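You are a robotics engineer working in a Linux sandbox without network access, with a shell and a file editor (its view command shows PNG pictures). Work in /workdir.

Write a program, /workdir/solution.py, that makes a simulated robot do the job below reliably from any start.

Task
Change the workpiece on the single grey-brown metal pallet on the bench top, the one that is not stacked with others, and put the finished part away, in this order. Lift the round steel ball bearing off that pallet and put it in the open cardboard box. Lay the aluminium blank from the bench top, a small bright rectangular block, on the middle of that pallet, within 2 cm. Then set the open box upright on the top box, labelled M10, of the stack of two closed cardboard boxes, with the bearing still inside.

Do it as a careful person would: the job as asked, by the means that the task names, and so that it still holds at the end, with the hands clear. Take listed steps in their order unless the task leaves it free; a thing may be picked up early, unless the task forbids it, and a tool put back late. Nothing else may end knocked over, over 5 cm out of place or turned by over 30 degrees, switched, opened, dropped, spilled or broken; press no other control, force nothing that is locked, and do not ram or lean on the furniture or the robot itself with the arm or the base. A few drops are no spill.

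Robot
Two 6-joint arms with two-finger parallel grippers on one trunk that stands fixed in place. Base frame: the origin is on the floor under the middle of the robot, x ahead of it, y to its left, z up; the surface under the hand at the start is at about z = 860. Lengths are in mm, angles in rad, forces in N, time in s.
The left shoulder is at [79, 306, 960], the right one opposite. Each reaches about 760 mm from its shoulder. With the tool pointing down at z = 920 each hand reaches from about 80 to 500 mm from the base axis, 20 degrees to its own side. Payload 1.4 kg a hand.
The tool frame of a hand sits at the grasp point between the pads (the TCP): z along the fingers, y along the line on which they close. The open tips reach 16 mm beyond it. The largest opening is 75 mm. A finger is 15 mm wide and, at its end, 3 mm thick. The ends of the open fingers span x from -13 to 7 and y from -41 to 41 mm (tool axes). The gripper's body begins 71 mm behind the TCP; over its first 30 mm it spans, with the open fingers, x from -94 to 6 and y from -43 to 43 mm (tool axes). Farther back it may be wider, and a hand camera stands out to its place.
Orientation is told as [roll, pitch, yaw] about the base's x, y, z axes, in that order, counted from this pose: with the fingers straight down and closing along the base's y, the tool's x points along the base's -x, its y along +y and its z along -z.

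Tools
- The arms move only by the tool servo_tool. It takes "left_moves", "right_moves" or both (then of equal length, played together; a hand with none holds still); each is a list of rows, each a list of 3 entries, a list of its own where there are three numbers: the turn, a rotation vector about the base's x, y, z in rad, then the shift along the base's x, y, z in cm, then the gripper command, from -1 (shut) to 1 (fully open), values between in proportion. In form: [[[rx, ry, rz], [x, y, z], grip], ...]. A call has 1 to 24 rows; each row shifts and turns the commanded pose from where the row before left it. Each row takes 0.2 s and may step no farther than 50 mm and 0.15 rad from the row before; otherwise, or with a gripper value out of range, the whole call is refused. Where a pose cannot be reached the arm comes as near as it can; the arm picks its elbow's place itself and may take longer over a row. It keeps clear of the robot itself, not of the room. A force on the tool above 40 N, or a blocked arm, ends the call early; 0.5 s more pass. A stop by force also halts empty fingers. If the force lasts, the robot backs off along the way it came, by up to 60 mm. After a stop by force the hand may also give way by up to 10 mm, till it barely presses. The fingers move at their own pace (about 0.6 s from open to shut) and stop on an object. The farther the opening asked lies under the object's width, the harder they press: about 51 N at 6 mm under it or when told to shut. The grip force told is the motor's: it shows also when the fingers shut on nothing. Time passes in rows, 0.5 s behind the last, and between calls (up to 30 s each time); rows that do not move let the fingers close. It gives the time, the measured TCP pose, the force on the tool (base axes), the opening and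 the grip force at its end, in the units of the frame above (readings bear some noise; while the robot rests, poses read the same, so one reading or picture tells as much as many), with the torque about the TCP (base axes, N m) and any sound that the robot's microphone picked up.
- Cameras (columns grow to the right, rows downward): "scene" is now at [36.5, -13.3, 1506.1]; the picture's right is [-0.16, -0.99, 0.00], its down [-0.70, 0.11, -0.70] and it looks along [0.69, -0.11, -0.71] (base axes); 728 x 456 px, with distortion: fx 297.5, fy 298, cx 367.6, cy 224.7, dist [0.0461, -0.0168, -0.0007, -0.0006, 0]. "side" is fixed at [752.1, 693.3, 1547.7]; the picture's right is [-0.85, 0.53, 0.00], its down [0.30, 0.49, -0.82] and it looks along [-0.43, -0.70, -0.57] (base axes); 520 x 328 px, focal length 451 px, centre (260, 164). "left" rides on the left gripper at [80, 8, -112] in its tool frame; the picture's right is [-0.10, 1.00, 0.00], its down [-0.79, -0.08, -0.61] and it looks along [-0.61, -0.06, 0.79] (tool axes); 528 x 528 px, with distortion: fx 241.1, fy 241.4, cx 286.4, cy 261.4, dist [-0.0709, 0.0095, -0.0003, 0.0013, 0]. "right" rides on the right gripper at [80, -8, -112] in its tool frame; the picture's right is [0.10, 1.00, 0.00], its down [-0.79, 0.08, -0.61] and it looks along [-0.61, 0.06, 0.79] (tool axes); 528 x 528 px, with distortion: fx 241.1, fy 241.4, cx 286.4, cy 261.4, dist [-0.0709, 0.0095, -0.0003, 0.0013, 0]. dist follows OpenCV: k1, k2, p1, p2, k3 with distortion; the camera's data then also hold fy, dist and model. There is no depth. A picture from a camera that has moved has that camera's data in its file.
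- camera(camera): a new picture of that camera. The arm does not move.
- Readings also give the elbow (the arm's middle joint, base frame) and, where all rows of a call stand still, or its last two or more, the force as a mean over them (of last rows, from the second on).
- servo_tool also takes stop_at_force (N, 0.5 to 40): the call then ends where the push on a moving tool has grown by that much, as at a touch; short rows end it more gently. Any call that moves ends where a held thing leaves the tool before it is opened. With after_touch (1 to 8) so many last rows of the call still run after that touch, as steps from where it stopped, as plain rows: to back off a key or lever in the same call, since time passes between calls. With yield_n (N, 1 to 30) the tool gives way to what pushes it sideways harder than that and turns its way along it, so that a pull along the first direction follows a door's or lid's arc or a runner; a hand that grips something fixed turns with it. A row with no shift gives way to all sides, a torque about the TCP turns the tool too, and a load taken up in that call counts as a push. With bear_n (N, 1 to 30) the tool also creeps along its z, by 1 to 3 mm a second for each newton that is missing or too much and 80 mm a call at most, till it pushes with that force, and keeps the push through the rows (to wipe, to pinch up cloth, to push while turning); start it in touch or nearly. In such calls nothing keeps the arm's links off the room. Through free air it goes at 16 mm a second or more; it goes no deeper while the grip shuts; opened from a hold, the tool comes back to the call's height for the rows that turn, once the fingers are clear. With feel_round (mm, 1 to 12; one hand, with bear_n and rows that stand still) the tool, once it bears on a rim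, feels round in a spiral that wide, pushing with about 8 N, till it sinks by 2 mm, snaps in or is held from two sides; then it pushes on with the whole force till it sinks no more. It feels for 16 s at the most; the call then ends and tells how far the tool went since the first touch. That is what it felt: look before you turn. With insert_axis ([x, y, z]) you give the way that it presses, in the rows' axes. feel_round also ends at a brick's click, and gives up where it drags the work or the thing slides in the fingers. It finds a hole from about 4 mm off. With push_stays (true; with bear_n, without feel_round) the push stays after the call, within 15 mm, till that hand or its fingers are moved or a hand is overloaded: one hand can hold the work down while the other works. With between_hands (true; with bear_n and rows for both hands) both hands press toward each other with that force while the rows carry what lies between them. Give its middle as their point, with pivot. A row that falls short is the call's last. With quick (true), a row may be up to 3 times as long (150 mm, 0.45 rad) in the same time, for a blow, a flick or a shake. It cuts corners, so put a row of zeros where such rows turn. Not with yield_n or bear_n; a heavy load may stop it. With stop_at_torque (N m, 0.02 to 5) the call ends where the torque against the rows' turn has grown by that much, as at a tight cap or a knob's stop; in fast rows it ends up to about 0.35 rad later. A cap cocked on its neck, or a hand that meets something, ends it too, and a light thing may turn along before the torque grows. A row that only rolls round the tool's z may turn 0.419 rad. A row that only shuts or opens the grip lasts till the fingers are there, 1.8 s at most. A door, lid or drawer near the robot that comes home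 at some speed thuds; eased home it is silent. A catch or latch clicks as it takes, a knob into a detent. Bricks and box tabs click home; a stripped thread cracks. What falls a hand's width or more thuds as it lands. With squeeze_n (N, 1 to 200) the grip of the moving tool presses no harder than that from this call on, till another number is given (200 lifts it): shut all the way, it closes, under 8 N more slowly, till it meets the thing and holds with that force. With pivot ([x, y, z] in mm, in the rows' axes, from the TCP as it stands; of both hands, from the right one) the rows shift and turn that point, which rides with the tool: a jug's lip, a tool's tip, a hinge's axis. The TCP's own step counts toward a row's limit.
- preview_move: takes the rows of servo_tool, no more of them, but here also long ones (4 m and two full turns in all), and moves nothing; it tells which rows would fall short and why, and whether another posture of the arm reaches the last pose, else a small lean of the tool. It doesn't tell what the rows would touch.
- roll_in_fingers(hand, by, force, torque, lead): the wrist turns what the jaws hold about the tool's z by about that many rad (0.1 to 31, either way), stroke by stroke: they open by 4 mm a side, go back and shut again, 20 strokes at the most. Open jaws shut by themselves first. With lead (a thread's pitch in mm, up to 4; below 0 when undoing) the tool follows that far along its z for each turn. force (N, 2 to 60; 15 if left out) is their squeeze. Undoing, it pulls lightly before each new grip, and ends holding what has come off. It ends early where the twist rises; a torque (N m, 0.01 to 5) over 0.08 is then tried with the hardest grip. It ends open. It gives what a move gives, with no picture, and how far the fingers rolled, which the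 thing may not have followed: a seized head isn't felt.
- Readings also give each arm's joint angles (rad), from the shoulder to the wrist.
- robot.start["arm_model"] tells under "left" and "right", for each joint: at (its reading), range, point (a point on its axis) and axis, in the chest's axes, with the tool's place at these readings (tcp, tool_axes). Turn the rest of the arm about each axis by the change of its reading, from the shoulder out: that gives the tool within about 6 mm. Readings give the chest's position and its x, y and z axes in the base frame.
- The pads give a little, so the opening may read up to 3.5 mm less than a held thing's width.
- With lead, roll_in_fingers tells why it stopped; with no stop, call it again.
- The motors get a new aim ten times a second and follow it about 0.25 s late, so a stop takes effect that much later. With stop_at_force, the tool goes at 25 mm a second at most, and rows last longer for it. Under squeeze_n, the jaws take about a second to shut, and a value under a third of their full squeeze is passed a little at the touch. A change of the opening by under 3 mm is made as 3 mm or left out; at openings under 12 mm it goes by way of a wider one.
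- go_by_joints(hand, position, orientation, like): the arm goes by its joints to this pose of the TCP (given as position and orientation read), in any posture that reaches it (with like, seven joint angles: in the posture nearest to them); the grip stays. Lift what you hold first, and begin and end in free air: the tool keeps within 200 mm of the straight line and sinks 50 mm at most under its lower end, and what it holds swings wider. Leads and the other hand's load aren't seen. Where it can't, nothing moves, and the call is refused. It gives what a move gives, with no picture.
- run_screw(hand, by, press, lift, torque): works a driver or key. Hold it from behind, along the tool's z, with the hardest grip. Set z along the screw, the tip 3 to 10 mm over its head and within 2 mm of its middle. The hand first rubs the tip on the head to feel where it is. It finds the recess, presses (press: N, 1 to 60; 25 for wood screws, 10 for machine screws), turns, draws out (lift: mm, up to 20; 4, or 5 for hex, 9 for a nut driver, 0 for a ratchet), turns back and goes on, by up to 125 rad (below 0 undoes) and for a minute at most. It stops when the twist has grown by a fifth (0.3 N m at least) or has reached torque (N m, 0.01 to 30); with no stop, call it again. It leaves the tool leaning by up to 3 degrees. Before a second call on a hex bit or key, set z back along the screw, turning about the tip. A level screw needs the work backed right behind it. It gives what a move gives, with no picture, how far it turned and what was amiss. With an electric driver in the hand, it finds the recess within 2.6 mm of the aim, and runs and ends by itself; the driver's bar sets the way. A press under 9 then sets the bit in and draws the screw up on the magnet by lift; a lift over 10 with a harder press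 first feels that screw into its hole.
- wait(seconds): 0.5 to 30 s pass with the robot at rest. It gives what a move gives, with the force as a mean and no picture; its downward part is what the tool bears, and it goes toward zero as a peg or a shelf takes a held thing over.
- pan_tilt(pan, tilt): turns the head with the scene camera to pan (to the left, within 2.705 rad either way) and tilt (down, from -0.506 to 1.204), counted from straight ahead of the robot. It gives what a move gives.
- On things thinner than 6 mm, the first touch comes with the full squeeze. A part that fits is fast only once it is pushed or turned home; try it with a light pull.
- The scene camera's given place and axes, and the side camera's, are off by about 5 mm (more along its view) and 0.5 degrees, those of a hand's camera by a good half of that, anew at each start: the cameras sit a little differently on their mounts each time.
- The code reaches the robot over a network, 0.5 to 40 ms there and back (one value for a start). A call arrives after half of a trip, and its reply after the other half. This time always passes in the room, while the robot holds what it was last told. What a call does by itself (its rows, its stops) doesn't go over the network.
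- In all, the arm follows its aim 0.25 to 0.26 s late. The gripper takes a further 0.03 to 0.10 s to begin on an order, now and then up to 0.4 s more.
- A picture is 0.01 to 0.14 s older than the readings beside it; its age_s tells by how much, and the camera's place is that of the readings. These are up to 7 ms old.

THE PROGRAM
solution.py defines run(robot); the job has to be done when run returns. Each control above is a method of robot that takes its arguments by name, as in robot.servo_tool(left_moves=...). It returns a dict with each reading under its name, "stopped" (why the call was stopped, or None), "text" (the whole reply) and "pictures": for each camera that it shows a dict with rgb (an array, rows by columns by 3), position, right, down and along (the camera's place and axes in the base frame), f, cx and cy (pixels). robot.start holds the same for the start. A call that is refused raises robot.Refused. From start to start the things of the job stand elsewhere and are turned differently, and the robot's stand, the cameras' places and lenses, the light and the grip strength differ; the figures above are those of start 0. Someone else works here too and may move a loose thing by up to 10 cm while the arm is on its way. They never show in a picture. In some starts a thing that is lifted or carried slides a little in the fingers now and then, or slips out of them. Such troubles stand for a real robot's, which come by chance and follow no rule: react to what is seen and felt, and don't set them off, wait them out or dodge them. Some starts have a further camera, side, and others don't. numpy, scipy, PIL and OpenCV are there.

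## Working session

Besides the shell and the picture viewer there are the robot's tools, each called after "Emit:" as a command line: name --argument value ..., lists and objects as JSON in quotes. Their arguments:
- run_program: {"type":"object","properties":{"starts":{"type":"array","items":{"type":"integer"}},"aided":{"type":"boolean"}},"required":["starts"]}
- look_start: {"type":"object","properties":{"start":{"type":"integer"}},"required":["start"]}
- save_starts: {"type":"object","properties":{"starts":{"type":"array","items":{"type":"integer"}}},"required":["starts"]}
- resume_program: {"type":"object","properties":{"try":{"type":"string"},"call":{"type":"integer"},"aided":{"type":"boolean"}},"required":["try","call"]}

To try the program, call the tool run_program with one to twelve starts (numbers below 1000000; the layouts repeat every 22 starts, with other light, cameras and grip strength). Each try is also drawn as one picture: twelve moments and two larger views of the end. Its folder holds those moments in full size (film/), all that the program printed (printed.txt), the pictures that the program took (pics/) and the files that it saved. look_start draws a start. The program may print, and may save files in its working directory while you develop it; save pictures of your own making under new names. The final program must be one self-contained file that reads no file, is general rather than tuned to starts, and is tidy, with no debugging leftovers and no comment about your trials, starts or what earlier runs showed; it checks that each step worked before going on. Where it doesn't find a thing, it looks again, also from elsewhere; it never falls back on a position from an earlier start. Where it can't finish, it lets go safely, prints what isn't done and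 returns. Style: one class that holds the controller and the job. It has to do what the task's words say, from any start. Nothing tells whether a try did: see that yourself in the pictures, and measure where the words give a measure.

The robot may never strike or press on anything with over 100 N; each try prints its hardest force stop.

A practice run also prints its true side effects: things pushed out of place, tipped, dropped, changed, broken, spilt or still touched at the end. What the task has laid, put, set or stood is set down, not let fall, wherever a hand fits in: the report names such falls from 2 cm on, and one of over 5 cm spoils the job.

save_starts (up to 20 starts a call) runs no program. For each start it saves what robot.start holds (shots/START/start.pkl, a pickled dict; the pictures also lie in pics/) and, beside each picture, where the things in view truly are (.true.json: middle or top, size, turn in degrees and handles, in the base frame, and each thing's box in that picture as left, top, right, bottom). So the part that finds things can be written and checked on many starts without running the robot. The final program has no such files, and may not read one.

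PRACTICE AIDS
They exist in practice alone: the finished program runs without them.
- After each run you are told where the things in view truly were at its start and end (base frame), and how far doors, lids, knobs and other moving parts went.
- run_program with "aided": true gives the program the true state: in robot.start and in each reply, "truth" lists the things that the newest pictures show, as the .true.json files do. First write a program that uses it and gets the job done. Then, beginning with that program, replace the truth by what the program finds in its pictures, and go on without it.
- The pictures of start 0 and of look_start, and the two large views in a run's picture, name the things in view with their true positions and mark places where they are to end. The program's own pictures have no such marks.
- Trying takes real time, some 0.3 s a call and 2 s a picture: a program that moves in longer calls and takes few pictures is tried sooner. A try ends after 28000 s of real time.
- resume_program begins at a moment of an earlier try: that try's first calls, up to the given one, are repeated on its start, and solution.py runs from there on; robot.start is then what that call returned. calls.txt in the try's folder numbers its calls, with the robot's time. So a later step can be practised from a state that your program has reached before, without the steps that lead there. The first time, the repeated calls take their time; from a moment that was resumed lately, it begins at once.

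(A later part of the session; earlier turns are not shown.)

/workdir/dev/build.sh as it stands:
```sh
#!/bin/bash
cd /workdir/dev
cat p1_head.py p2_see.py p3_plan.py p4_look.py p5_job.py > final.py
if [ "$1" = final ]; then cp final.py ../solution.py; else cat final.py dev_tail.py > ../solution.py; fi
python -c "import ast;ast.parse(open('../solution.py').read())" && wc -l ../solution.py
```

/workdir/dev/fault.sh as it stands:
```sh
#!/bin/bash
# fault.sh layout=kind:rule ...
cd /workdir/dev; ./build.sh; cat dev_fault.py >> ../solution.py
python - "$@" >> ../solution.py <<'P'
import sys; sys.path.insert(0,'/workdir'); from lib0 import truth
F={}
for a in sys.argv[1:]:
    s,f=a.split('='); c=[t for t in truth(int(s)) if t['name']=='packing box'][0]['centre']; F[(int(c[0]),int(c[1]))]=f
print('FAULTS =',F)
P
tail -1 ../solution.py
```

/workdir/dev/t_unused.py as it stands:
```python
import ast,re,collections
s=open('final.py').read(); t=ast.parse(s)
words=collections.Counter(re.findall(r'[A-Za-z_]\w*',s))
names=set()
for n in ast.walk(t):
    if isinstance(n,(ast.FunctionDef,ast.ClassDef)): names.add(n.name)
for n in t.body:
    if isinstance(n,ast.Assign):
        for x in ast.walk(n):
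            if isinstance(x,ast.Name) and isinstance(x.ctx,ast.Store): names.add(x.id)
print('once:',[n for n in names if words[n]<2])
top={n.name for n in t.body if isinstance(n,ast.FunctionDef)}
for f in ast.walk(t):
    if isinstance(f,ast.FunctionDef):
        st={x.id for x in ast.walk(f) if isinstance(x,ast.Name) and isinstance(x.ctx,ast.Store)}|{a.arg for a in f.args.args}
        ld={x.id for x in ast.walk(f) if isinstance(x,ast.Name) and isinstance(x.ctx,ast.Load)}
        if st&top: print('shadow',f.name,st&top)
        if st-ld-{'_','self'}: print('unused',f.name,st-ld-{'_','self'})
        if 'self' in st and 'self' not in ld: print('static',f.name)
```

```bash
cd /workdir/dev && cat p5_job.py; cat dev_fault.py
```

```text
    # ------------------------------------------------------------------ handling things

    def watch(self, hand, name):
        """Look at a thing with a hand's camera; it and the loose things beside it have to be where they were."""
        before = self.things[name]
        seen = self.look(hand, name)
        loose = [other for other in ("box", "blank") if self.support_of(other) == "bench" and other not in self.fallen]
        for other in [name] + loose:
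            if other not in seen and self.in_plain_view(self.view, other):
                self.gauged.discard(hand)
                raise RuntimeError(f"the {hand} hand doesn't see the {other} where it was")
        change = difference(before, self.things[name])
        turned = tilt_of(self.things[name]) if name == "bearing" else np.linalg.norm(change[3:])
        if np.linalg.norm(change[:3]) > 22 or turned > 12 * DEG:
            raise RuntimeError(f"the {name} isn't where it was")

    def approach(self, hand, name, stages):
        """Go through tool poses that are meant for a thing as it is known now, and look again at each."""
        stages = np.linalg.inv(self.things[name]) @ np.array(stages)
        self.travel(hand, self.things[name] @ stages[0])
        self.watch(hand, name)
        for number, stage in enumerate(stages):
            self.way_out[hand] = list(self.things[name] @ stages[:number][::-1])
            for _ in range(3):
                if near(self.true_pose(hand), self.things[name] @ stage, 3.5, 2 * DEG):
                    break
                self.reach(hand, self.things[name] @ stage)
                self.watch(hand, name)

    def grasp(self, hand, name, width):
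        """Shut the fingers on a thing and note how it sits in them."""
        self.set_opening(hand, 0.0)
        if not max(width - 5, 0.8) < self.width(hand) < width + 4:
            self.set_opening(hand, width + 25)
            raise RuntimeError(f"the fingers didn't shut on the {name}")
        contents = self.contents() if name == "box" else {}
        self.things = self.without(self.things, *contents)
        self.held[hand] = SimpleNamespace(
            name=name, width=self.width(hand), contents=contents, home=self.things[name],
            grip=np.linalg.inv(self.true_pose(hand)) @ self.things[name])

    def holds(self, hand):
        return self.width(hand) > 0.35 * self.held[hand].width

    def check_hold(self, hand, *wanted):
        """See that the hand still holds its thing, and how; the head helps with the box."""
        name = self.held[hand].name
        seen = self.look(hand)
        if name == "box":
            seen |= self.look("scene", *wanted)
        if not self.holds(hand) or (name == "box" and name not in seen):
            raise RuntimeError(f"the {name} isn't in the hand as it was")

    def release(self, hand):
        """Open the fingers; what they held is taken to rest on what is under it."""
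        held, self.held[hand] = self.held[hand], None
        self.set_opening(hand, {"box": WALL_OPENING, "bearing": held.width + 13}.get(held.name, FULL_OPENING))
        frame = levelled(self.things[held.name])
        for support, foot in self.resting_heights(held.name).items():
            self.suppose(held.name, raised(frame, foot - frame[2, 3]), 5.0, 3 * DEG)
            if self.support_of(held.name) == support:
                break
        for name, place in held.contents.items():
            self.suppose(name, self.things[held.name] @ place, 5.0, 3 * DEG)

    def set_down(self, hand, frame, foot):
        """Bring the held thing to this pose, lower it till it rests at the height foot, let go and withdraw."""
        held = self.held[hand]
        target = frame @ np.linalg.inv(held.grip)
        lowest = np.r_[outward(frame, BODIES[held.name]), outward(target, [TIP])][:, 2].min()
        target = raised(target, foot - lowest)
        self.reach(hand, raised(target, 18.0))
        self.move(hand, [raised(target, 6.0)], SLOW)
        if not self.lower_till_rest(hand, target[2, 3], target[2, 3] - 14):
            raise RuntimeError(f"the {held.name} finds no rest where it should")
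        self.release(hand)
        self.fallen.pop(held.name, None)
        if held.name == "box":
            self.way_out[hand] = [backed_off(target, 25.0, 12.0), backed_off(target, 55.0, 45.0)]
        self.withdraw(hand)

    def pick(self, name, plan):
        """Take the bearing or the blank with the right hand and lift it clear."""
        self.set_opening("right", plan.opening)
        self.approach("right", name, line(plan.above, plan.at, 3))
        self.grasp("right", name, plan.width)
        self.way_out["right"] = self.plan_lift("right", self.way_out["right"])
        self.withdraw("right")
        self.check_hold("right")

    def push(self, name, plan):
        """Sweep a part along with shut fingertips; it has to be found anew then."""
        hand, before = plan.hand, self.things[name][:3, 3].copy()
        above, start, end, clear = plan.stroke
        self.set_opening(hand, 0.0)
        self.travel(hand, above)
        self.way_out[hand] = [above]
        for height in (22.0, 0.0):
            self.look(hand)
            self.reach(hand, pose(self.things[name][:3, 3] - before) @ raised(start, height))
        del self.things[name]
        self.fallen[name] = end
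        self.way_out[hand] = [clear]
        self.move(hand, [end], SLOW)

    def lay(self, onto, planner):
        """Lay what the right hand holds on the bench, on the pallet or in the box, and see that it is there."""
        held, mark = self.held["right"], "box" if onto == "box" else "pallet"
        for _ in range(3):
            grip = held.grip
            plan = planner("right", self.things, grip)
            if plan.ease <= 0:
                raise RuntimeError(f"the {onto} cannot be reached with the {held.name}")
            spot = np.linalg.inv(self.things[mark]) @ plan.at @ grip
            self.approach("right", mark, [plan.above])
            if near(grip, held.grip, 4.0, 6 * DEG):
                break
        self.way_out["right"] = [self.true_pose("right")]
        self.set_down("right", self.things[mark] @ spot, self.resting_heights(held.name)[onto])
        self.check_rest("right", held.name, onto)

    def transfer(self, name, onto, planner):
        """Take a part and lay it as the planner tells; one that is tipped or hemmed in is only pushed for now."""
        lay = planner("right", self.things)
        plan = self.plan_take(name, self.things, lay)
        if lay.ease > 0 and plan.ease < 0.15 and not self.tipped(name):
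            plan = max(plan, self.plan_drag(name, self.things, lay.tilt), key=lambda option: option.ease)
        if plan.ease <= 0:
            del self.things[name]
            raise RuntimeError(f"the {name} cannot be taken to the {onto}")
        if hasattr(plan, "stroke"):
            self.push(name, plan)
        else:
            self.pick(name, plan)
            self.lay(onto, planner)

    def check_rest(self, hand, name, support):
        """See that a thing rests on its support; where it isn't seen, it has to be found anew."""
        if name not in self.look(hand, name):
            self.things = self.without(self.things, name)
        if self.support_of(name) != support:
            raise RuntimeError(f"the {name} isn't seen to rest on the {support}")

    def carry_box(self, hand, onto, goal):
        """Carry the held box to the goal, which is given in the frame of what it is to stand on, and set it down."""
        for leg in range(5):
            self.check_hold(hand, *{onto} & set(self.things))
            frame = self.things.get(onto, np.eye(4)) @ goal
            if leg and near(self.things["box"], raised(frame, 25.0), 15.0, 5 * DEG):
                return self.set_down(hand, frame, frame[2, 3])
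            way = self.carry_way(hand, self.things, np.linalg.inv(self.held[hand].grip), frame)
            if not way:
                break
            if way[1][2, 3] > way[0][2, 3] + 60:
                way.pop()
            self.move(hand, way, STEADY)
            self.settle(hand, way[-1], 5.0)
        raise RuntimeError("there is no free way for the box")

    def move_box(self, plan, onto):
        """Take the open box by a wall and set it down upright, on the bench or on the top box."""
        if plan.ease <= 0:
            raise RuntimeError(f"the box cannot be taken to the {onto}")
        hand, contents = plan.hand, self.contents()
        goal = np.linalg.inv(self.things.get(onto, np.eye(4))) @ plan.goal
        at = self.things["box"] @ plan.grip
        self.set_opening(hand, WALL_OPENING)
        self.approach(hand, "box", [backed_off(at, 62.0, 35.0), at])
        self.grasp(hand, "box", WALL)
        self.way_out[hand] = []
        lifted = raised(self.true_pose(hand), 20.0)
        self.move(hand, [lifted], SLOW)
        self.settle(hand, lifted, 6.0)
        self.carry_box(hand, onto, goal)
        self.check_rest(hand, "box", onto)
        if contents:
            self.things = self.without(self.things, *set(contents) - self.look(hand, *contents))

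    def put_back(self, hand):
        """Set the held thing down where it was taken from."""
        held = self.held[hand]
        self.withdraw(hand)
        if held.name == "box":
            return self.carry_box(hand, "bench", held.home)
        self.way_out[hand] = [backed_off(held.home @ np.linalg.inv(held.grip), 70.0, 15.0)]
        self.travel(hand, self.way_out[hand][0])
        self.set_down(hand, held.home, held.home[2, 3])

    def free_hand(self, hand):
        """Put back what the hand still holds, or else let it down where it is, and get clear."""
        if self.held[hand] and self.holds(hand):
            try:
                self.put_back(hand)
            except RuntimeError as setback:
                print("Setback:", setback)
        held = self.held[hand]
        if held:
            if self.holds(hand):
                self.lower_till_rest(hand, BENCH, BENCH)
            held.contents = {}
            self.release(hand)
            up, back, lean = combinations((50.0, 25.0), (25.0, 0.0, 45.0), np.array([0, 10, 20]) * DEG)
            ways = backed_off(self.true_pose(hand), up, back, lean)
            number, _ = self.easiest(hand, ways[:, None], lean - up / 50, self.width(hand), self.things)
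            self.way_out[hand] = [ways[number or 0]]
            if held.name != "box":
                self.fallen[held.name] = self.things.pop(held.name)
        self.withdraw(hand)

    # ------------------------------------------------------------------ the job

    def open_steps(self):
        """The steps that aren't done, in their order."""
        placed = self.support_of("blank") == "pallet" and "blank" not in self.fallen and np.linalg.norm(
            (self.things["blank"] - self.things["pallet"])[:2, 3]) < 11
        done = {BEARING_STEP: self.support_of("bearing") == "box", BLANK_STEP: placed,
                BOX_STEP: self.support_of("box") == "top box"}
        return [step for step in done if not done[step]]

    def make_room(self, steps):
        """Where the open box stands badly for these steps, move it, or first the blank that is in its way."""
        ease = self.ease_of(self.things, steps)
        if ease > max(0.75 - 0.25 * self.shifts, 0):
            return False
        shift = self.plan_shift(self.things, steps, ease + 0.1)
        ease = shift.worth if shift else ease
        if ease < 0.7 and BEARING_STEP in steps and self.support_of("blank") == "bench":
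            aside = self.plan_take("blank", self.things, self.plan_aside("right", self.things))
            rest = [step for step in steps if step != BLANK_STEP]
            if aside.ease > 0.3 and self.plan_shift(self.without(self.things, "blank"), rest, ease + 0.15):
                self.transfer("blank", "bench", self.plan_aside)
                return True
        if shift:
            self.move_box(shift, "bench")
            self.shifts += 1
        return bool(shift)

    def work(self, rounds_left):
        """Look over the bench and do the next step; True when there is no more to be done."""
        found = any(self.survey() for _ in range(3))
        steps = self.open_steps()
        if not found or not steps:
            return True
        for hand in [hand for hand in SIDES if hand not in self.gauged]:
            self.gauge(hand)
            self.park(hand)
        if self.make_room(steps):
            return False
        if steps[0] != BEARING_STEP and "bearing" in self.fallen and not self.tipped("bearing"):
            # It fell into the box; where the hand fits in, it is taken up and set down properly.
            del self.fallen["bearing"]
            if rounds_left > 6:
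                steps.insert(0, BEARING_STEP)
        if steps[0] == BEARING_STEP:
            self.transfer("bearing", "box", self.plan_into_box)
        elif steps[0] == BLANK_STEP:
            self.transfer("blank", "pallet", self.plan_onto_pallet)
        else:
            self.move_box(self.plan_stacking(self.things), "top box")
        return False

    def run(self):
        for hand in SIDES:
            tool = self.read_pose(hand)
            self.way_out[hand] = [raised(tool, max(BENCH + 140 - tool[2, 3], 0)), PARKS[hand]]
        for rounds_left in reversed(range(ROUNDS)):
            try:
                for hand in SIDES:
                    self.free_hand(hand)
                    self.park(hand)
                if not rounds_left or self.work(rounds_left):
                    break
            except (RuntimeError, self.robot.Refused) as setback:
                print("Setback:", setback)
        steps = self.open_steps()
        print("Not done: " + ", ".join(steps) if steps else "The job is done.")


def run(robot):
    PalletChange(robot).run()


# ---- development only: own faults, to exercise the recovery
def edge_of(s, other, F):
    q = inward(s.things[other], F[None, :3, 3])[0]
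    return (np.abs(q[:2]) - np.array(SIZES[other][:2]) / 2).max()

RULES = {
    'boxhigh': ('box', lambda s, F: F[2, 3] > 1000),
    'boxshift': ('box', lambda s, F: np.linalg.norm((F - s.held_now.home)[:2, 3]) > 30),
    'boxover': ('box', lambda s, F: F[2, 3] > 1000 and np.linalg.norm((F - s.things['top box'])[:2, 3]) < 35),
    'gap': ('bearing', lambda s, F: edge_of(s, 'pallet', F) > 30),
    'bedge': ('bearing', lambda s, F: edge_of(s, 'pallet', F) > 8),
    'brim': ('bearing', lambda s, F: edge_of(s, 'box', F) < 8),
    'kedge': ('blank', lambda s, F: edge_of(s, 'pallet', F) < 10),
}
for _d in range(-30, 31):
    RULES['bedge%d' % _d] = ('bearing', lambda s, F, d=_d: edge_of(s, 'pallet', F) > d)
    RULES['brim%d' % _d] = ('bearing', lambda s, F, d=_d: edge_of(s, 'box', F) < d)
    RULES['kedge%d' % _d] = ('blank', lambda s, F, d=_d: edge_of(s, 'pallet', F) < d)
_move = PalletChange.move


def study(s, hand, name):
    s.free_hand(hand); s.park(hand)
    place = s.things.pop(name); s.note('PLACE', place[:3, 3])
    s.look('scene')
    for h in ('right', 'left'):
        s.travel(h, s.plan_peer(h, place)); s.look(h); s.snaps[-1]['place'] = place; s.snaps[-1]['name'] = name
        if h == 'right': s.park(h)
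    print([t for t in s.robot.last_pic['truth'] if NAMES.get(t['name']) == name])
    raise KeyError('study done')


def faulty_move(s, hand, way, pace):
    held = s.held_now = s.held[hand]
    if not hasattr(s, 'fault'):
        t = truth_of(s.robot.start)['box']['centre']
        s.fault = FAULTS.get((int(t[0]), int(t[1]))); s.note('FAULT', s.fault)
    if held and s.fault:
        kind, rule = s.fault.split(':'); name, test = RULES[rule]
        if held.name == name:
            poses = [s.true_pose(hand)] + list(way)
            for i, (a, b) in enumerate(zip(poses, poses[1:])):
                for p in line(a, b, 30):
                    if test(s, p @ held.grip):
                        s.fault = None
                        _move(s, hand, list(way[:i]) + [p], pace); s.settle(hand, p, 4.0)
                        if kind in ('drop', 'study'):
                            s.opening[hand] = min(held.width + 16, 75); s.servo(hand, [np.zeros(6)] * 4)
                            s.set_opening(hand, 0.0)
                        if kind == 'study':
                            study(s, hand, name)
                        raise Setback('own fault')
    _move(s, hand, way, pace)


Dev.move = faulty_move

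_transfer = PalletChange.transfer


def faulty_transfer(s, name, onto, planner):
    if getattr(s, 'fault', None) == 'drag:' + name and onto != 'bench':
        s.fault = None
        return s.push(name, s.plan_drag(name, s.things, 25 * DEG))
    _transfer(s, name, onto, planner)


Dev.transfer = faulty_transfer
RULES['blank'] = RULES['bearing'] = (None, None)

PRESET = {}
_run = PalletChange.run


def preset_run(s):
    s.fallen.update({n: pose(p) for n, p in PRESET.items()})
    s.fault = None if PRESET else getattr(s, 'fault', None)
    if not PRESET: del s.fault
    _run(s)


Dev.run = preset_run
```

```bash
cd /workdir/dev && ./fault.sh 14=drop:bedge24 2=drop:brim-25 5=drop:bedge8 9=drop:gap
```

```text
1858 ../solution.py
FAULTS = {(677, -8): 'drop:bedge24', (590, 64): 'drop:brim-25', (561, -24): 'drop:bedge8', (617, -11): 'drop:gap'}
```

Emit:
run_program --starts '[14,2,5,9]' --aided true

```text
start 14: the program ran to its end; ended at 380 s after 254 calls; force stops 0; side effects: none; picture: runs/032_start14/film.png
truly, at the start (base frame, mm): ball bearing middle [570.0, -270.0, 899.0], turned 0.0 degrees; packing box middle [677.0, -8.0, 900.0], turned -158.0 degrees; aluminium blank middle [494.0, -93.0, 870.0], turned 18.0 degrees; pallet middle [561.0, -270.0, 876.0], turned 0.0 degrees; stud box middle [580.0, 270.0, 965.0], turned 0.0 degrees; stud box middle [580.0, 270.0, 895.0], turned 90.0 degrees; dowel pin middle [720.0, -305.0, 895.0], turned 0.0 degrees; dowel pin middle [720.0, -350.0, 895.0], turned 0.0 degrees; dowel block middle [720.0, -350.0, 875.0], turned -90.0 degrees; dowel pin middle [750.0, -250.0, 887.0], turned 0.0 degrees; middle bench drawer middle [583.0, -50.0, 711.0], slid to 0.0 (shut 0.0, open 380.0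); left bench drawer middle [583.0, 503.0, 711.0], slid to 0.0 (shut 0.0, open 380.0); right bench drawer middle [583.0, -603.0, 711.0], slid to 0.0 (shut 0.0, open 380.0); job card middle [740.0, -580.0, 860.0], turned -90.0 degrees
truly, at the end (base frame, mm): ball bearing middle [578.0, 267.0, 1011.0], turned 92.0 degrees; packing box middle [581.0, 270.0, 1040.0], turned 0.0 degrees; aluminium blank middle [567.0, -268.0, 902.0], turned 3.0 degrees; pallet middle [561.0, -270.0, 876.0], turned 0.0 degrees; stud box middle [580.0, 270.0, 965.0], turned 0.0 degrees
truly, parts that move: middle bench drawer slides from 0 (shut) to 380 (open) mm: 0 at the start, 0 to 0 on the way, 0 at the end; left bench drawer slides from 0 (shut) to 380 (open) mm: 0 at the start, 0 to 0 on the way, 0 at the end; right bench drawer slides from 0 (shut) to 380 (open) mm: 0 at the start, 0 to 0 on the way, 0 at the end; heater switch turns from 0 (shut) to 90 (open) degrees: 0 at the start, 0 to 0 on the way, 0 at the end; gauge lifting handle slides from 0 (shut) to 42 (open) mm: -0 at the start, -0 to -0 on the way, -0 at the end
Setback: the right hand was stopped: its fingers are empty
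The job is done.

start 2: the program ran to its end; ended at 342 s after 215 calls; force stops 0; side effects: none; picture: runs/032_start2/film.png
truly, at the start (base frame, mm): ball bearing middle [520.0, -220.0, 899.0], turned 0.0 degrees; packing box middle [590.0, 64.0, 900.0], turned 98.0 degrees; aluminium blank middle [390.0, -43.0, 870.0], turned 43.0 degrees; pallet middle [511.0, -220.0, 876.0], turned 0.0 degrees; stud box middle [530.0, 320.0, 965.0], turned 0.0 degrees; stud box middle [530.0, 320.0, 895.0], turned 90.0 degrees; dowel pin middle [670.0, -300.0, 895.0], turned 0.0 degrees; dowel block middle [670.0, -300.0, 875.0], turned -90.0 degrees; dowel pin middle [670.0, -255.0, 895.0], turned 0.0 degrees; left bench drawer middle [533.0, 553.0, 711.0], slid to 0.0 (shut 0.0, open 380.0); right bench drawer middle [533.0, -553.0, 711.0], slid to 0.0 (shut 0.0, open 380.0); dowel pin middle [700.0, -200.0, 887.0], turned 0.0 degrees; middle bench drawer middle [533.0, 0.0, 711.0], slid to 0.0 (shut 0.0, open 380.0)
truly, at the end (base frame, mm): ball bearing middle [534.0, 354.0, 1011.0], turned -66.0 degrees; packing box middle [532.0, 322.0, 1040.0], turned -180.0 degrees; aluminium blank middle [517.0, -220.0, 902.0], turned 9.0 degrees; pallet middle [511.0, -220.0, 876.0], turned 0.0 degrees; stud box middle [530.0, 320.0, 965.0], turned 0.0 degrees; stud box middle [530.0, 320.0, 895.0], turned 90.0 degrees
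truly, parts that move: left bench drawer slides from 0 (shut) to 380 (open) mm: 0 at the start, 0 to 0 on the way, 0 at the end; right bench drawer slides from 0 (shut) to 380 (open) mm: 0 at the start, 0 to 0 on the way, 0 at the end; middle bench drawer slides from 0 (shut) to 380 (open) mm: 0 at the start, 0 to 0 on the way, 0 at the end; heater switch turns from 0 (shut) to 90 (open) degrees: 0 at the start, 0 to 0 on the way, 0 at the end; gauge lifting handle slides from 0 (shut) to 42 (open) mm: -0 at the start, -0 to -0 on the way, -0 at the end
Setback: the bearing isn't where it was
Setback: the right hand was stopped: its fingers are empty
The job is done.

start 5: the program ran to its end; ended at 222 s after 138 calls; force stops 0; side effects: none; picture: runs/032_start5/film.png
truly, at the start (base frame, mm): ball bearing middle [470.0, -320.0, 899.0], turned 0.0 degrees; packing box middle [561.0, -24.0, 900.0], turned -60.0 degrees; aluminium blank middle [336.0, -161.0, 870.0], turned 124.0 degrees; pallet middle [461.0, -320.0, 876.0], turned 0.0 degrees; stud box middle [480.0, 220.0, 965.0], turned 0.0 degrees; left bench drawer middle [483.0, 453.0, 711.0], slid to 0.0 (shut 0.0, open 380.0); stud box middle [480.0, 220.0, 895.0], turned 90.0 degrees; sanding block middle [630.0, 580.0, 875.0], turned -80.0 degrees; dowel pin middle [620.0, -355.0, 895.0], turned 0.0 degrees; middle bench drawer middle [483.0, -100.0, 711.0], slid to 0.0 (shut 0.0, open 380.0); dowel pin middle [620.0, -400.0, 895.0], turned 0.0 degrees; dowel block middle [620.0, -400.0, 875.0], turned -90.0 degrees; dowel pin middle [650.0, -300.0, 887.0], turned 0.0 degrees; steel plate middle [655.0, 720.0, 870.0], turned 0.0 degrees; marker start button middle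 [782.0, 530.0, 900.0], slid to -0.0 (shut 0.0, open 4.0); right bench drawer middle [483.0, -653.0, 711.0], slid to 0.0 (shut 0.0, open 380.0)
truly, at the end (base frame, mm): ball bearing middle [479.0, 219.0, 1011.0], turned 79.0 degrees; packing box middle [480.0, 220.0, 1040.0], turned 1.0 degrees; aluminium blank middle [467.0, -321.0, 902.0], turned 175.0 degrees; pallet middle [461.0, -320.0, 876.0], turned 0.0 degrees; stud box middle [480.0, 220.0, 965.0], turned 0.0 degrees; stud box middle [480.0, 220.0, 895.0], turned 90.0 degrees
truly, parts that move: left bench drawer slides from 0 (shut) to 380 (open) mm: 0 at the start, 0 to 0 on the way, 0 at the end; middle bench drawer slides from 0 (shut) to 380 (open) mm: 0 at the start, 0 to 0 on the way, 0 at the end; marker start button slides from 0 (shut) to 4 (open) mm: -0 at the start, -0 to -0 on the way, -0 at the end; right bench drawer slides from 0 (shut) to 380 (open) mm: 0 at the start, 0 to 0 on the way, 0 at the end; bench scale tare button slides from 0 (shut) to 2 (open) mm: -0 at the start, -0 to -0 on the way, -0 at the end; heater switch turns from 0 (shut) to 90 (open) degrees: 0 at the start, 0 to 0 on the way, 0 at the end; cell stop button slides from 0 (shut) to 6 (open) mm: 0 at the start, 0 to 0 on the way, 0 at the end; gauge lifting handle slides from 0 (shut) to 42 (open) mm: -0 at the start, -0 to -0 on the way, -0 at the end
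Setback: the right hand was stopped: stopped in row 9 (right hand): the held thing left the tool; the commanded pose is now the measured one
The job is done.

start 9: the program ran to its end; ended at 423 s after 274 calls; force stops 0; side effects: none; picture: runs/032_start9/film.png
truly, at the start (base frame, mm): ball bearing middle [470.0, -270.0, 899.0], turned 0.0 degrees; packing box middle [617.0, -11.0, 900.0], turned 15.0 degrees; aluminium blank middle [357.0, -110.0, 870.0], turned -73.0 degrees; pallet middle [461.0, -270.0, 876.0], turned 0.0 degrees; stud box middle [480.0, 270.0, 965.0], turned 0.0 degrees; dowel pin middle [620.0, -305.0, 895.0], turned 0.0 degrees; dowel pin middle [620.0, -350.0, 895.0], turned 0.0 degrees; dowel block middle [620.0, -350.0, 875.0], turned -90.0 degrees; stud box middle [480.0, 270.0, 895.0], turned 90.0 degrees; dowel pin middle [650.0, -250.0, 887.0], turned 0.0 degrees; middle bench drawer middle [483.0, -50.0, 711.0], slid to 0.0 (shut 0.0, open 380.0); right bench drawer middle [483.0, -603.0, 711.0], slid to 0.0 (shut 0.0, open 380.0); left bench drawer middle [483.0, 503.0, 711.0], slid to 0.0 (shut 0.0, open 380.0); job card middle [640.0, -580.0, 860.0], turned -90.0 degrees; oil pad tin middle [750.0, -340.0, 869.0], turned -90.0 degrees
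truly, at the end (base frame, mm): ball bearing middle [486.0, 270.0, 1011.0], turned 16.0 degrees; packing box middle [484.0, 272.0, 1040.0], turned 0.0 degrees; aluminium blank middle [467.0, -270.0, 902.0], turned -176.0 degrees; pallet middle [461.0, -270.0, 876.0], turned 0.0 degrees; stud box middle [480.0, 270.0, 965.0], turned 0.0 degrees; stud box middle [480.0, 270.0, 895.0], turned 90.0 degrees
truly, parts that move: middle bench drawer slides from 0 (shut) to 380 (open) mm: 0 at the start, 0 to 0 on the way, 0 at the end; right bench drawer slides from 0 (shut) to 380 (open) mm: 0 at the start, 0 to 0 on the way, 0 at the end; left bench drawer slides from 0 (shut) to 380 (open) mm: 0 at the start, 0 to 0 on the way, 0 at the end; heater switch turns from 0 (shut) to 90 (open) degrees: 0 at the start, 0 to 0 on the way, 0 at the end; cell stop button slides from 0 (shut) to 6 (open) mm: 0 at the start, 0 to 0 on the way, 0 at the end; gauge lifting handle slides from 0 (shut) to 42 (open) mm: -0 at the start, -0 to -0 on the way, -0 at the end; reset button slides from 0 (shut) to 4 (open) mm: -0 at the start, -0 to -0 on the way, -0 at the end; bench scale tare button slides from 0 (shut) to 2 (open) mm: -0 at the start, -0 to -0 on the way, -0 at the end
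Setback: the right hand was stopped: stopped in row 6 (right hand): the held thing left the tool; the commanded pose is now the measured one
Setback: the right hand was stopped: its fingers are empty
Setback: the right hand was stopped: stopped in row 10 (right hand): the held thing left the tool; the commanded pose is now the measured one
Setback: the right hand was stopped: stopped in row 6 (right hand): the held thing left the tool; the commanded pose is now the measured one
The job is done.
```

```bash
cd /workdir/dev && mkdir -p bak7 && cp p?_*.py bak7/ && ./build.sh final && awk 'length>120' ../solution.py; python t_unused.py; python -m pyflakes ../solution.py 2>&1 | head; grep -n -i -E "truth|open\(|print|pickle|start [0-9]|trial|debug|TODO" ../solution.py; md5sum ../solution.py; cat p2_see.py
```

```text
1751 ../solution.py
once: ['__init__']
python3.13: No module named pyflakes
1333:        print("Cannot find the " + " or the ".join(missing))
1666:                print("Setback:", setback)
1745:                print("Setback:", setback)
1747:        print("Not done: " + ", ".join(steps) if steps else "The job is done.")
d945540a48dbc5ad4f8c071e029f8302  ../solution.py


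class PalletChange:
    """The controller and the job.

    A step that doesn't go as planned raises RuntimeError.  The hands then put back what they hold,
    the bench is looked over anew, and the work goes on from what is seen.
    """

    def __init__(self, robot):
        self.robot = robot
        self.readings = dict(robot.start)
        self.random = np.random.default_rng(0)
        self.things = {}
        self.held = {hand: None for hand in SIDES}
        self.opening = {hand: FULL_OPENING for hand in SIDES}
        self.way_out = {hand: [] for hand in SIDES}
        self.gauged, self.fallen = set(), {}
        self.shifts = 0
        self.view = self.chart = None
        self.errors = {name: np.zeros(6) for name in SLOTS if name not in SIZES}
        self.covariance = np.eye(6 * len(SLOTS))
        for name in self.errors:
            self.forget(name, FIRST_SPREAD.get(name, FIRST_SPREAD[name.split()[1]]))

    # ------------------------------------------------------------------ what is known

    def forget(self, name, spread):
        """Cut a slot of the state loose from the others and give it this uncertainty."""
        slot = SLOT[name]
        self.covariance[slot, :] = self.covariance[:, slot] = 0
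        self.covariance[slot, slot] = np.diag(np.square(spread))

    def loosen(self, name, spread):
        self.covariance[SLOT[name], SLOT[name]] += np.diag(np.square(spread))

    def suppose(self, name, frame, shift=12.0, spin=6 * DEG):
        """Take a thing to rest at about this pose; level, unless it is clearly tipped."""
        if tilt_of(frame) > TIPPED:
            self.things[name] = frame
            self.forget(name, (shift, shift, 2.5, spin, spin, spin))
        else:
            self.things[name] = levelled(frame)
            self.forget(name, (shift, shift, 0.4, 0.1 * DEG, 0.1 * DEG, 0.1 * DEG if name == "bearing" else spin))

    def read_pose(self, hand):
        axes = Rotation.from_euler("xyz", self.readings[hand + "_orientation"]).as_matrix()
        return pose(self.readings[hand + "_position"], axes @ FINGERS_DOWN)

    def true_pose(self, hand, read=None, errors=None):
        """Where the tool really is when its pose reads so."""
        read = self.read_pose(hand) if read is None else read
        errors = errors or self.errors
        joints = inverse(hand, read)
        bend = difference(forward(hand, joints)[3], forward(hand, joints + errors[hand + " joints"])[3])
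        return nudged(read, bend + errors[hand + " drift"])

    def reading_for(self, hand, target):
        """What the tool's pose has to read for the tool to be at target."""
        read = target
        for _ in range(4):
            read = nudged(read, difference(self.true_pose(hand, read), target))
        return read

    def joints_for(self, hand, tools):
        """The angles at which the joints really stand when the tool is at these poses."""
        drift = self.errors[hand + " drift"]
        back = Rotation.from_rotvec(-drift[3:]).as_matrix()
        return inverse(hand, pose(tools[..., :3, 3] - drift[:3], back @ tools[..., :3, :3]))

    def sensitivity(self, frames_of, camera):
        """How the poses frames_of(errors) change with the errors of the head or of an arm."""
        frames = frames_of(self.errors)
        link = np.zeros((6 * len(frames), len(self.covariance)))
        for part in self.errors:
            if part.split()[0] == camera:
                for k, step in enumerate(1e-4 * np.eye(6)):
                    changed = frames_of({**self.errors, part: self.errors[part] + step})
                    link[:, SLOT[part].start + k] = np.concatenate(list(map(difference, frames, changed))) / 1e-4
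        return link

    def carry_along(self, hand):
        """A held thing goes with the hand and is about as uncertain as it."""
        held = self.held[hand]
        self.things[held.name] = self.true_pose(hand) @ held.grip
        link = np.eye(len(self.covariance))
        link[SLOT[held.name]] = self.sensitivity(lambda errors: [self.true_pose(hand, errors=errors) @ held.grip], hand)
        self.covariance = link @ self.covariance @ link.T
        self.slacken(hand, CREEP)

    def slacken(self, hand, spread):
        """Allow for the held thing to have moved between the pads by about this much, in tool axes."""
        held, tool = self.held[hand], self.true_pose(hand)
        slides = np.array([difference(tool @ held.grip, tool @ nudged(np.eye(4), step) @ held.grip)
                           for step in np.diag(spread)])
        self.covariance[SLOT[held.name], SLOT[held.name]] += slides.T @ slides

    # ------------------------------------------------------------------ pictures

    def take_view(self, camera):
        picture = self.robot.camera(camera=camera)["pictures"][camera]
        light = np.log(cv2.GaussianBlur(picture["rgb"].astype(np.float32), (0, 0), 0.8) + 20)
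        tones = np.dstack([light.mean(2), 1.5 * (light[..., 0] - light[..., 2])])
        axes = Rotation.from_matrix(np.array([picture["right"], picture["down"], picture["along"]]).T)
        view = SimpleNamespace(
            camera=camera, rgb=picture["rgb"], tones=tones,
            grain=float(np.median(np.linalg.norm(np.diff(tones, axis=1), axis=2))),
            given=pose(picture["position"], axes.as_matrix()),
            focal=np.array([picture["f"], picture.get("fy", picture["f"])]),
            centre=np.array([picture["cx"], picture["cy"]]),
            distortion=np.array(picture.get("dist", np.zeros(5)), float))
        view.covered = self.robot_mask(view)
        return view

    def camera_pose(self, view, errors=None):
        errors = errors or self.errors
        if view.camera not in SIDES:
            return view.given @ nudged(np.eye(4), errors["scene mount"])
        mount = np.linalg.inv(self.read_pose(view.camera)) @ view.given
        return self.true_pose(view.camera, errors=errors) @ mount @ nudged(np.eye(4), errors[view.camera + " mount"])

    @staticmethod
    def project(view, eye, points):
        """Pixels of base-frame points for a camera at the pose eye."""
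        local = (points - eye[:3, 3]) @ eye[:3, :3]
        depth = np.maximum(local[..., 2], 1e-3)
        x, y = local[..., 0] / depth, local[..., 1] / depth
        k1, k2, p1, p2, k3 = view.distortion
        r2 = np.minimum(x * x + y * y, 3.0)
        gain = 1 + r2 * (k1 + r2 * (k2 + r2 * k3))
        bent = np.stack([x * gain + 2 * p1 * x * y + p2 * (r2 + 2 * x * x),
                         y * gain + 2 * p2 * x * y + p1 * (r2 + 2 * y * y)], -1)
        return np.clip(bent * view.focal + view.centre, -5000, 5000)

    def robot_mask(self, view):
        """The pixels that the robot's own hands and arms cover."""
        mask = np.zeros(view.rgb.shape[:2], np.uint8)
        eye = self.camera_pose(view)
        for hand in SIDES:
            tool = self.true_pose(hand)
            for part in hand_sections(self.readings[hand + "_gripper_width"]):
                for front, back in zip(part, part[1:]):
                    corners = outward(tool, np.r_[front, back])
                    corners = corners[inward(eye, corners)[:, 2] > 15]
                    if len(corners) > 2:
                        pixels = self.project(view, eye, corners).astype(np.int32)
                        cv2.fillConvexPoly(mask, cv2.convexHull(pixels), 1)
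            if hand != view.camera:
                middles, radii = self.arm_balls(hand, tool)
                for pixel, local, radius in zip(self.project(view, eye, middles), inward(eye, middles), radii):
                    if local[2] > max(2 * radius, 0.5 * np.hypot(*local[:2])):
                        cv2.circle(mask, (int(pixel[0]), int(pixel[1])), int(view.focal[0] * radius / local[2]), 1, -1)
        return cv2.dilate(mask, np.ones((9, 9), np.uint8)) > 0

    def arm_balls(self, hand, tool):
        """Balls that enclose the arm, the wrist and the hand camera, at these tool poses."""
        elbow, _, wrist, _ = forward(hand, self.joints_for(hand, tool))
        upper_arm = arm_base(hand) + np.linspace(0, 1, 6)[:, None] * (elbow[..., None, :3, 3] - arm_base(hand))
        forearm = outward(elbow, [(x, 0, FOREARM[2] - 10) for x in np.linspace(0, FOREARM[0], 6)])
        linkage = np.concatenate([upper_arm, forearm, outward(wrist, [(0, 0, 0), (0, 0, 37), (65, 0, 15)])], -2)
        camera = outward(tool, [(x, 8 * SIDES[hand] * x / 84, -119) for x in (0, 15, 30, 45, 60, 84)])
        radii = [40, 40, 40, 40, 45, 60] + [55, 42, 36, 34, 34, 48] + [34, 38, 48] + [8] * 5 + [17]
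        return np.concatenate([linkage + self.errors[hand + " drift"][:3], camera], -2), np.array(radii, float)

    # ------------------------------------------------------------------ fitting models to a picture

    @staticmethod
    def hidden(points, eye, frames):
        """Which points lie behind a thing as seen from the camera."""
        behind = np.zeros(len(points), bool)
        for name, frame in frames.items():
            local = inward(frame, points)
            way = inward(frame, eye[None, :3, 3]) - local
            way[np.abs(way) < 1e-6] = 1e-6
            for middle, half in BLOCKS.get(name, ()):
                a, b = (middle - half + 0.3 - local) / way, (middle + half - 0.3 - local) / way
                behind |= np.maximum(np.minimum(a, b).max(1), 0) < np.minimum(np.maximum(a, b).min(1), 1)
        return behind

    def visible_edges(self, view, eye, frames, names):
        """The edge samples of these models that the camera can see, with their owners' numbers."""
        samples, owners = [], []
        for number, name in enumerate(names):
            rows = finger_edges(self.readings[view.camera + "_gripper_width"]) if name == "fingers" else EDGES[name]
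            rows = rows @ frames[name][:3, :3].T
            rows[:, 0] += frames[name][:3, 3]
            local = inward(eye, rows[:, 0])
            pixels = self.project(view, eye, rows[:, 0])
            shown = (local[:, 2] > 20) & (np.hypot(local[:, 0], local[:, 1]) < 1.6 * local[:, 2])
            shown &= np.all((pixels > 4) & (pixels < np.array(view.covered.shape[::-1]) - 5), 1)
            if name != "fingers":
                shown[shown] = ~view.covered[pixels[shown, 1].astype(int), pixels[shown, 0].astype(int)]
            shown[shown] = ~self.hidden(rows[shown, 0], eye, frames)
            samples.append(rows[shown])
            owners.append(np.full(shown.sum(), number))
        return np.concatenate(samples), np.concatenate(owners)

    def in_plain_view(self, view, name, least=PLAIN_VIEW):
        """Whether a picture has to show long stretches of a thing's edges, if it is where it is thought to be."""
        eye = self.camera_pose(view)
        samples, _ = self.visible_edges(view, eye, self.things, [name])
        pieces = self.project(view, eye, samples[:, 0] + samples[:, 1]) - self.project(view, eye, samples[:, 0])
        return len(samples) > 10 and np.linalg.norm(pieces, axis=1).sum() > least

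    def match_edges(self, view, eye, samples, reach):
        """Search across each edge sample, up to reach pixels, for the edge in the picture."""
        points = samples[:, 0]
        pixels = self.project(view, eye, points)
        piece = (self.project(view, eye, points + 0.01 * samples[:, 1]) - pixels) * 100
        along = unit(piece)
        across = along[:, ::-1] * (-1, 1)
        darker = np.sign(((self.project(view, eye, points + 0.01 * samples[:, 2]) - pixels) * across).sum(1))
        offsets = np.arange(-reach - 1, reach + 1.1, 0.5)
        profile = 0
        for aside in (-1.5, 0, 1.5):
            grid = ((pixels + aside * along)[:, None] + offsets[:, None] * across[:, None]).astype(np.float32)
            profile = profile + cv2.remap(view.tones, grid, None, cv2.INTER_LINEAR, borderMode=cv2.BORDER_REPLICATE) / 3
        slope, offsets = profile[:, 2:] - profile[:, :-2], offsets[1:-1]
        strength = np.where(darker[:, None] == 0, np.linalg.norm(slope, axis=2), -darker[:, None] * slope[..., 0])
        before, here, after = strength[:, :-2], strength[:, 1:-1], strength[:, 2:]
        faint = max(0.015, 1.6 * view.grain)
        clarity = np.where((here >= before) & (here >= after) & (here > faint), here / (np.abs(here) + 3 * faint), 0)
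        best = np.arange(len(points)), (clarity * np.exp(-0.5 * (offsets[1:-1] / reach) ** 2)).argmax(1)
        curve = np.minimum(before[best] - 2 * here[best] + after[best], -1e-6)
        miss = offsets[1:-1][best[1]] + np.clip(0.25 * (before[best] - after[best]) / curve, -0.25, 0.25)
        pull = np.stack([((self.project(view, eye, points + step) - pixels) * across).sum(1) / 0.01
                         for step in 0.01 * np.eye(3)], 1)
        return SimpleNamespace(miss=miss, clarity=clarity[best], pull=pull, length=np.linalg.norm(piece, axis=1),
                               spot=pixels + miss[:, None] * across, along=along, across=across)

    @staticmethod
    def own_length(match):
        """The length of picture edge that falls to each sample; samples on the same stretch share it."""
        along, across = (np.abs(way @ match.spot.T - (way * match.spot).sum(1)[:, None])
                         for way in (match.along, match.across))
        same = (across < 1.5) & (np.abs(match.along @ match.along.T) > 0.9)
        shorter = np.minimum.outer(match.length, match.length)
        overlap = np.clip(np.add.outer(match.length, match.length) / 2 - along, 0, shorter)
        return match.length ** 2 / np.maximum((same * overlap).sum(1), match.length + 1e-6)

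    def refine(self, view, names, frames, certainty, steps, widest):
        """Move the camera and the named models from these steps on till their edges fit."""
        for reach in [r for r in (24, 16, 10, 6, 4, 3, 3) if r <= max(widest, 4)] + [0]:
            moved = {**self.things, **{name: nudged(frame, step)
                                       for name, frame, step in zip(names, frames[1:], steps.reshape(-1, 6)[1:])}}
            eye = nudged(frames[0], steps[:6])
            samples, owners = self.visible_edges(view, eye, moved, names)
            if len(samples) < 8:
                return None
            match = self.match_edges(view, eye, samples, reach or 3)
            tolerance = 0.6 + 0.3 * np.linalg.norm(match.pull, axis=1)
            if not reach:
                break
            effect = np.zeros((len(samples), len(steps)))
            effect[:, :6] = -np.c_[match.pull, np.cross(samples[:, 0] - eye[:3, 3], match.pull)]
            for number, name in enumerate(names):
                own = owners == number
                lever = samples[own, 0] - moved[name][:3, 3]
                effect[own, 6 * number + 6:6 * number + 12] = np.c_[match.pull[own], np.cross(lever, match.pull[own])]
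            scale = np.maximum(tolerance, reach / 5)
            trust = match.clarity * np.minimum(match.length / 8, 1)
            change = np.zeros(len(steps))
            for _ in range(6):
                weight = trust / (scale ** 2 + (match.miss - effect @ change) ** 2)
                information = effect.T @ (effect * weight[:, None]) + certainty
                change = np.linalg.solve(information, effect.T @ (weight * match.miss) - certainty @ steps)
            steps = steps + change
        fits = (match.clarity > 0) * np.exp(-0.5 * (match.miss / (1.3 * tolerance)) ** 2)
        length = np.bincount(owners, match.length, len(names))
        share = np.bincount(owners, match.length * fits, len(names)) / np.maximum(length, 1)
        support = np.minimum(self.own_length(match) / 8, 4) * (fits * (0.5 + match.clarity) - 0.4)
        merit = support.sum() - 0.5 * steps @ certainty @ steps
        return SimpleNamespace(steps=steps, information=information, merit=merit,
                               share=dict(zip(names, share)), length=dict(zip(names, length)))

    def fit(self, view, names):
        """The best fit of the named things to a picture, given what is known so far."""
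        def own_frames(errors):
            tool = [self.true_pose(view.camera, errors=errors)] if view.camera in SIDES else []
            return [self.camera_pose(view, errors)] + tool

        frames = own_frames(self.errors)
        link = np.r_[self.sensitivity(own_frames, view.camera), np.zeros((6 * len(names), len(self.covariance)))]
        for name in names:
            link[6 * len(frames):6 * len(frames) + 6, SLOT[name]] = np.eye(6)
            frames.append(self.things[name])
        names = ["fingers"] * (view.camera in SIDES) + list(names)
        prior = link @ self.covariance @ link.T
        prior += np.diag(np.tile([0.3 ** 2] * 3 + [(0.03 * DEG) ** 2] * 3, len(frames)))
        certainty = np.linalg.inv(prior)

        guesses = self.random.standard_normal((24, len(prior))) @ np.linalg.cholesky(prior).T
        guesses[0] = 0
        doubt = self.pixel_doubt(view, names, frames, guesses)
        tries = [self.refine(view, names, frames, certainty, guess, (2 + number % 2) * doubt)
                 for number, guess in enumerate(guesses[:int(np.clip(1.5 * doubt, 3, 24))])]
        tries.append(self.refine(view, names, frames, certainty, guesses[0], 4))
        best = max((found for found in tries if found), key=lambda found: found.merit, default=None)
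        if best:
            best.gain, best.prior = self.covariance @ link.T @ certainty, prior
        return best

    def pixel_doubt(self, view, names, frames, guesses):
        """By how many pixels the least certain model in view may be off."""
        samples, owners = self.visible_edges(view, frames[0], {**self.things, **dict(zip(names, frames[1:]))}, names)
        doubt = 2.0
        for number in set(owners):
            frame = frames[number + 1]
            local = inward(frame, samples[owners == number, 0])
            pixels = [self.project(view, nudged(frames[0], guess[0]), outward(nudged(frame, guess[number + 1]), local))
                      for guess in guesses.reshape(len(guesses), -1, 6)]
            doubt = max(doubt, np.median(np.linalg.norm(np.std(pixels, 0), axis=1)))
        return doubt

    def accept(self, found):
        """Take a fit into the state."""
        change = found.gain @ found.steps
        self.covariance -= found.gain @ (found.prior - np.linalg.inv(found.information)) @ found.gain.T
        self.covariance = (self.covariance + self.covariance.T) / 2
        for name in self.errors:
            self.errors[name] = self.errors[name] + change[SLOT[name]]
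        for name in self.things:
            self.things[name] = nudged(self.things[name], change[SLOT[name]])

    # ------------------------------------------------------------------ finding things from the head

    def top_view(self, view, height, region, scale):
        """A region of the picture as seen from straight above on the plane at this height."""
        x, y = (centre + np.arange(-span / 2, span / 2, scale) for centre, span in zip(*region))
        points = np.stack([*np.meshgrid(x, y, indexing="ij"), np.full((len(x), len(y)), float(height))], -1)
        grid = self.project(view, self.camera_pose(view), points).astype(np.float32)
        tones = cv2.remap(view.tones, grid, None, cv2.INTER_LINEAR, borderMode=cv2.BORDER_REPLICATE)
        shown = cv2.remap((~view.covered).astype(np.uint8), grid, None, cv2.INTER_NEAREST) > 0
        return SimpleNamespace(points=points, light=tones[..., 0], warmth=tones[..., 1], shown=shown, scale=scale)

    def bench_tone(self, view):
        """Lightness and warmth of the bare bench top."""
        top = self.top_view(view, BENCH, ((600, 0), (360, 700)), 5)
        shown = top.shown | (top.shown.sum() < 50)
        light, warmth = top.light[shown], top.warmth[shown]
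        cool = (warmth <= np.percentile(warmth, 60)) & (light >= np.percentile(light, 30))
        return np.median(light[cool]), np.median(warmth[cool])

    def candidates(self, view, name, rest, region, others):
        """The likeliest poses of a thing that is as high and as tipped as the pose rest, with their scores."""
        corners = outward(rest, upper_face(name, rest[:3, :3]))
        face = corners.mean(0)
        top = self.top_view(view, face[2], region, {"blank": 1.5, "bearing": 2.0}.get(name, 3.0))
        top.shown &= ~self.hidden(top.points.reshape(-1, 3), self.camera_pose(view), others).reshape(top.shown.shape)
        if name == "bearing":
            angles, scores = np.zeros(1), [self.ring_score(view, top, rest[:3, :3])]
        else:
            light, warmth = self.bench_tone(view)
            light, warmth = top.light - light, top.warmth - warmth
            colour = {"pallet": np.minimum(warmth - 0.1, 0.7 - warmth) / 0.08,
                      "blank": np.minimum(light / 0.15, (0.3 - warmth) / 0.1)}.get(name, (warmth - 0.6) / 0.1)
            colour = (np.clip(colour, -1, 1) * top.shown * (tilt_of(rest) < TIPPED)).astype(np.float32)
            angles = np.linspace(0, np.pi if np.ptp(corners[:, 2]) < 1 else 2 * np.pi, 45, endpoint=False)
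            sight = top.points.mean((0, 1)) - self.camera_pose(view)[:3, 3]
            flatten = np.c_[np.eye(2), -sight[:2] / sight[2]]
            scores = self.outline_scores(top, corners - face, flatten @ turn(2, angles), colour)
        score, angle = np.max(scores, 0), angles[np.argmax(scores, 0)]
        found = []
        for _ in range(4):
            cell = np.unravel_index(score.argmax(), score.shape)
            found.append((score[cell], pose(top.points[cell] - face, turn(2, angle[cell])) @ rest))
            cv2.circle(score, (int(cell[1]), int(cell[0])), int(20 / top.scale), -9, -1)
        return found

    @staticmethod
    def outline_scores(top, corners, mappings, colour):
        """For each mapping of a face into a top view, how well its outline and colour suit each place there."""
        gx, gy = (np.dstack([cv2.Sobel(tone, cv2.CV_32F, dx, 1 - dx) for tone in (top.light, top.warmth)]) / 8
                  for dx in (0, 1))
        power = (gx ** 2 + gy ** 2).sum(2) + (0.012 * top.scale) ** 2
        lines = [cv2.GaussianBlur(part.sum(2) / power * top.shown, (0, 0), 1.0)
                 for part in (gx ** 2 - gy ** 2, 2 * gx * gy)]
        rim = edge_samples(loop(corners), top.scale / 2)
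        reach = int(np.abs(mappings @ corners.T).max() / top.scale) + 6
        scores = []
        for mapping in mappings:
            points, pieces = rim[:, 0] @ mapping.T, rim[:, 1] @ mapping.T
            cells = np.round(points / top.scale).astype(int) + reach
            double = 2 * np.arctan2(pieces[:, 1], pieces[:, 0]) + np.pi
            kernels = np.zeros((3, 2 * reach + 1, 2 * reach + 1), np.float32)
            np.add.at(kernels[0], tuple(cells.T), np.cos(double) / len(cells))
            np.add.at(kernels[1], tuple(cells.T), np.sin(double) / len(cells))
            cv2.fillConvexPoly(kernels[2], cv2.convexHull(cells[:, ::-1].astype(np.int32)), 1)
            around = cv2.dilate(kernels[2], np.ones((9, 9), np.uint8)) - kernels[2]
            kernels[2] = 0.3 * kernels[2] / kernels[2].sum() - 0.15 * around / around.sum()
            scores.append(sum(cv2.filter2D(image, -1, kernel) for image, kernel in zip(lines + [colour], kernels)))
        return scores

    def ring_score(self, view, top, axes):
        """How much each place of a top view looks like the middle of the bearing's dark seal, turned to these axes."""
        eye, light = self.camera_pose(view), view.tones[..., 0].T
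        facing = top.shown & (unit(eye[:3, 3] - top.points) @ axes[:, 2] > 0.25)
        score, middles = np.zeros(facing.shape), top.points[facing]
        for way in at_height(circle(1.0, 12), 0) @ axes.T:
            inner, seal, outer = (
                ndimage.map_coordinates(light, self.project(view, eye, middles + radius * way).T, order=1)
                for radius in (SEAL_RADII[0] - 2, np.mean(SEAL_RADII), SEAL_RADII[1] + 2))
            score[facing] += np.clip([inner - seal, outer - seal], -0.12, 0.12).mean(0) / 0.12 / 12
        return score
```

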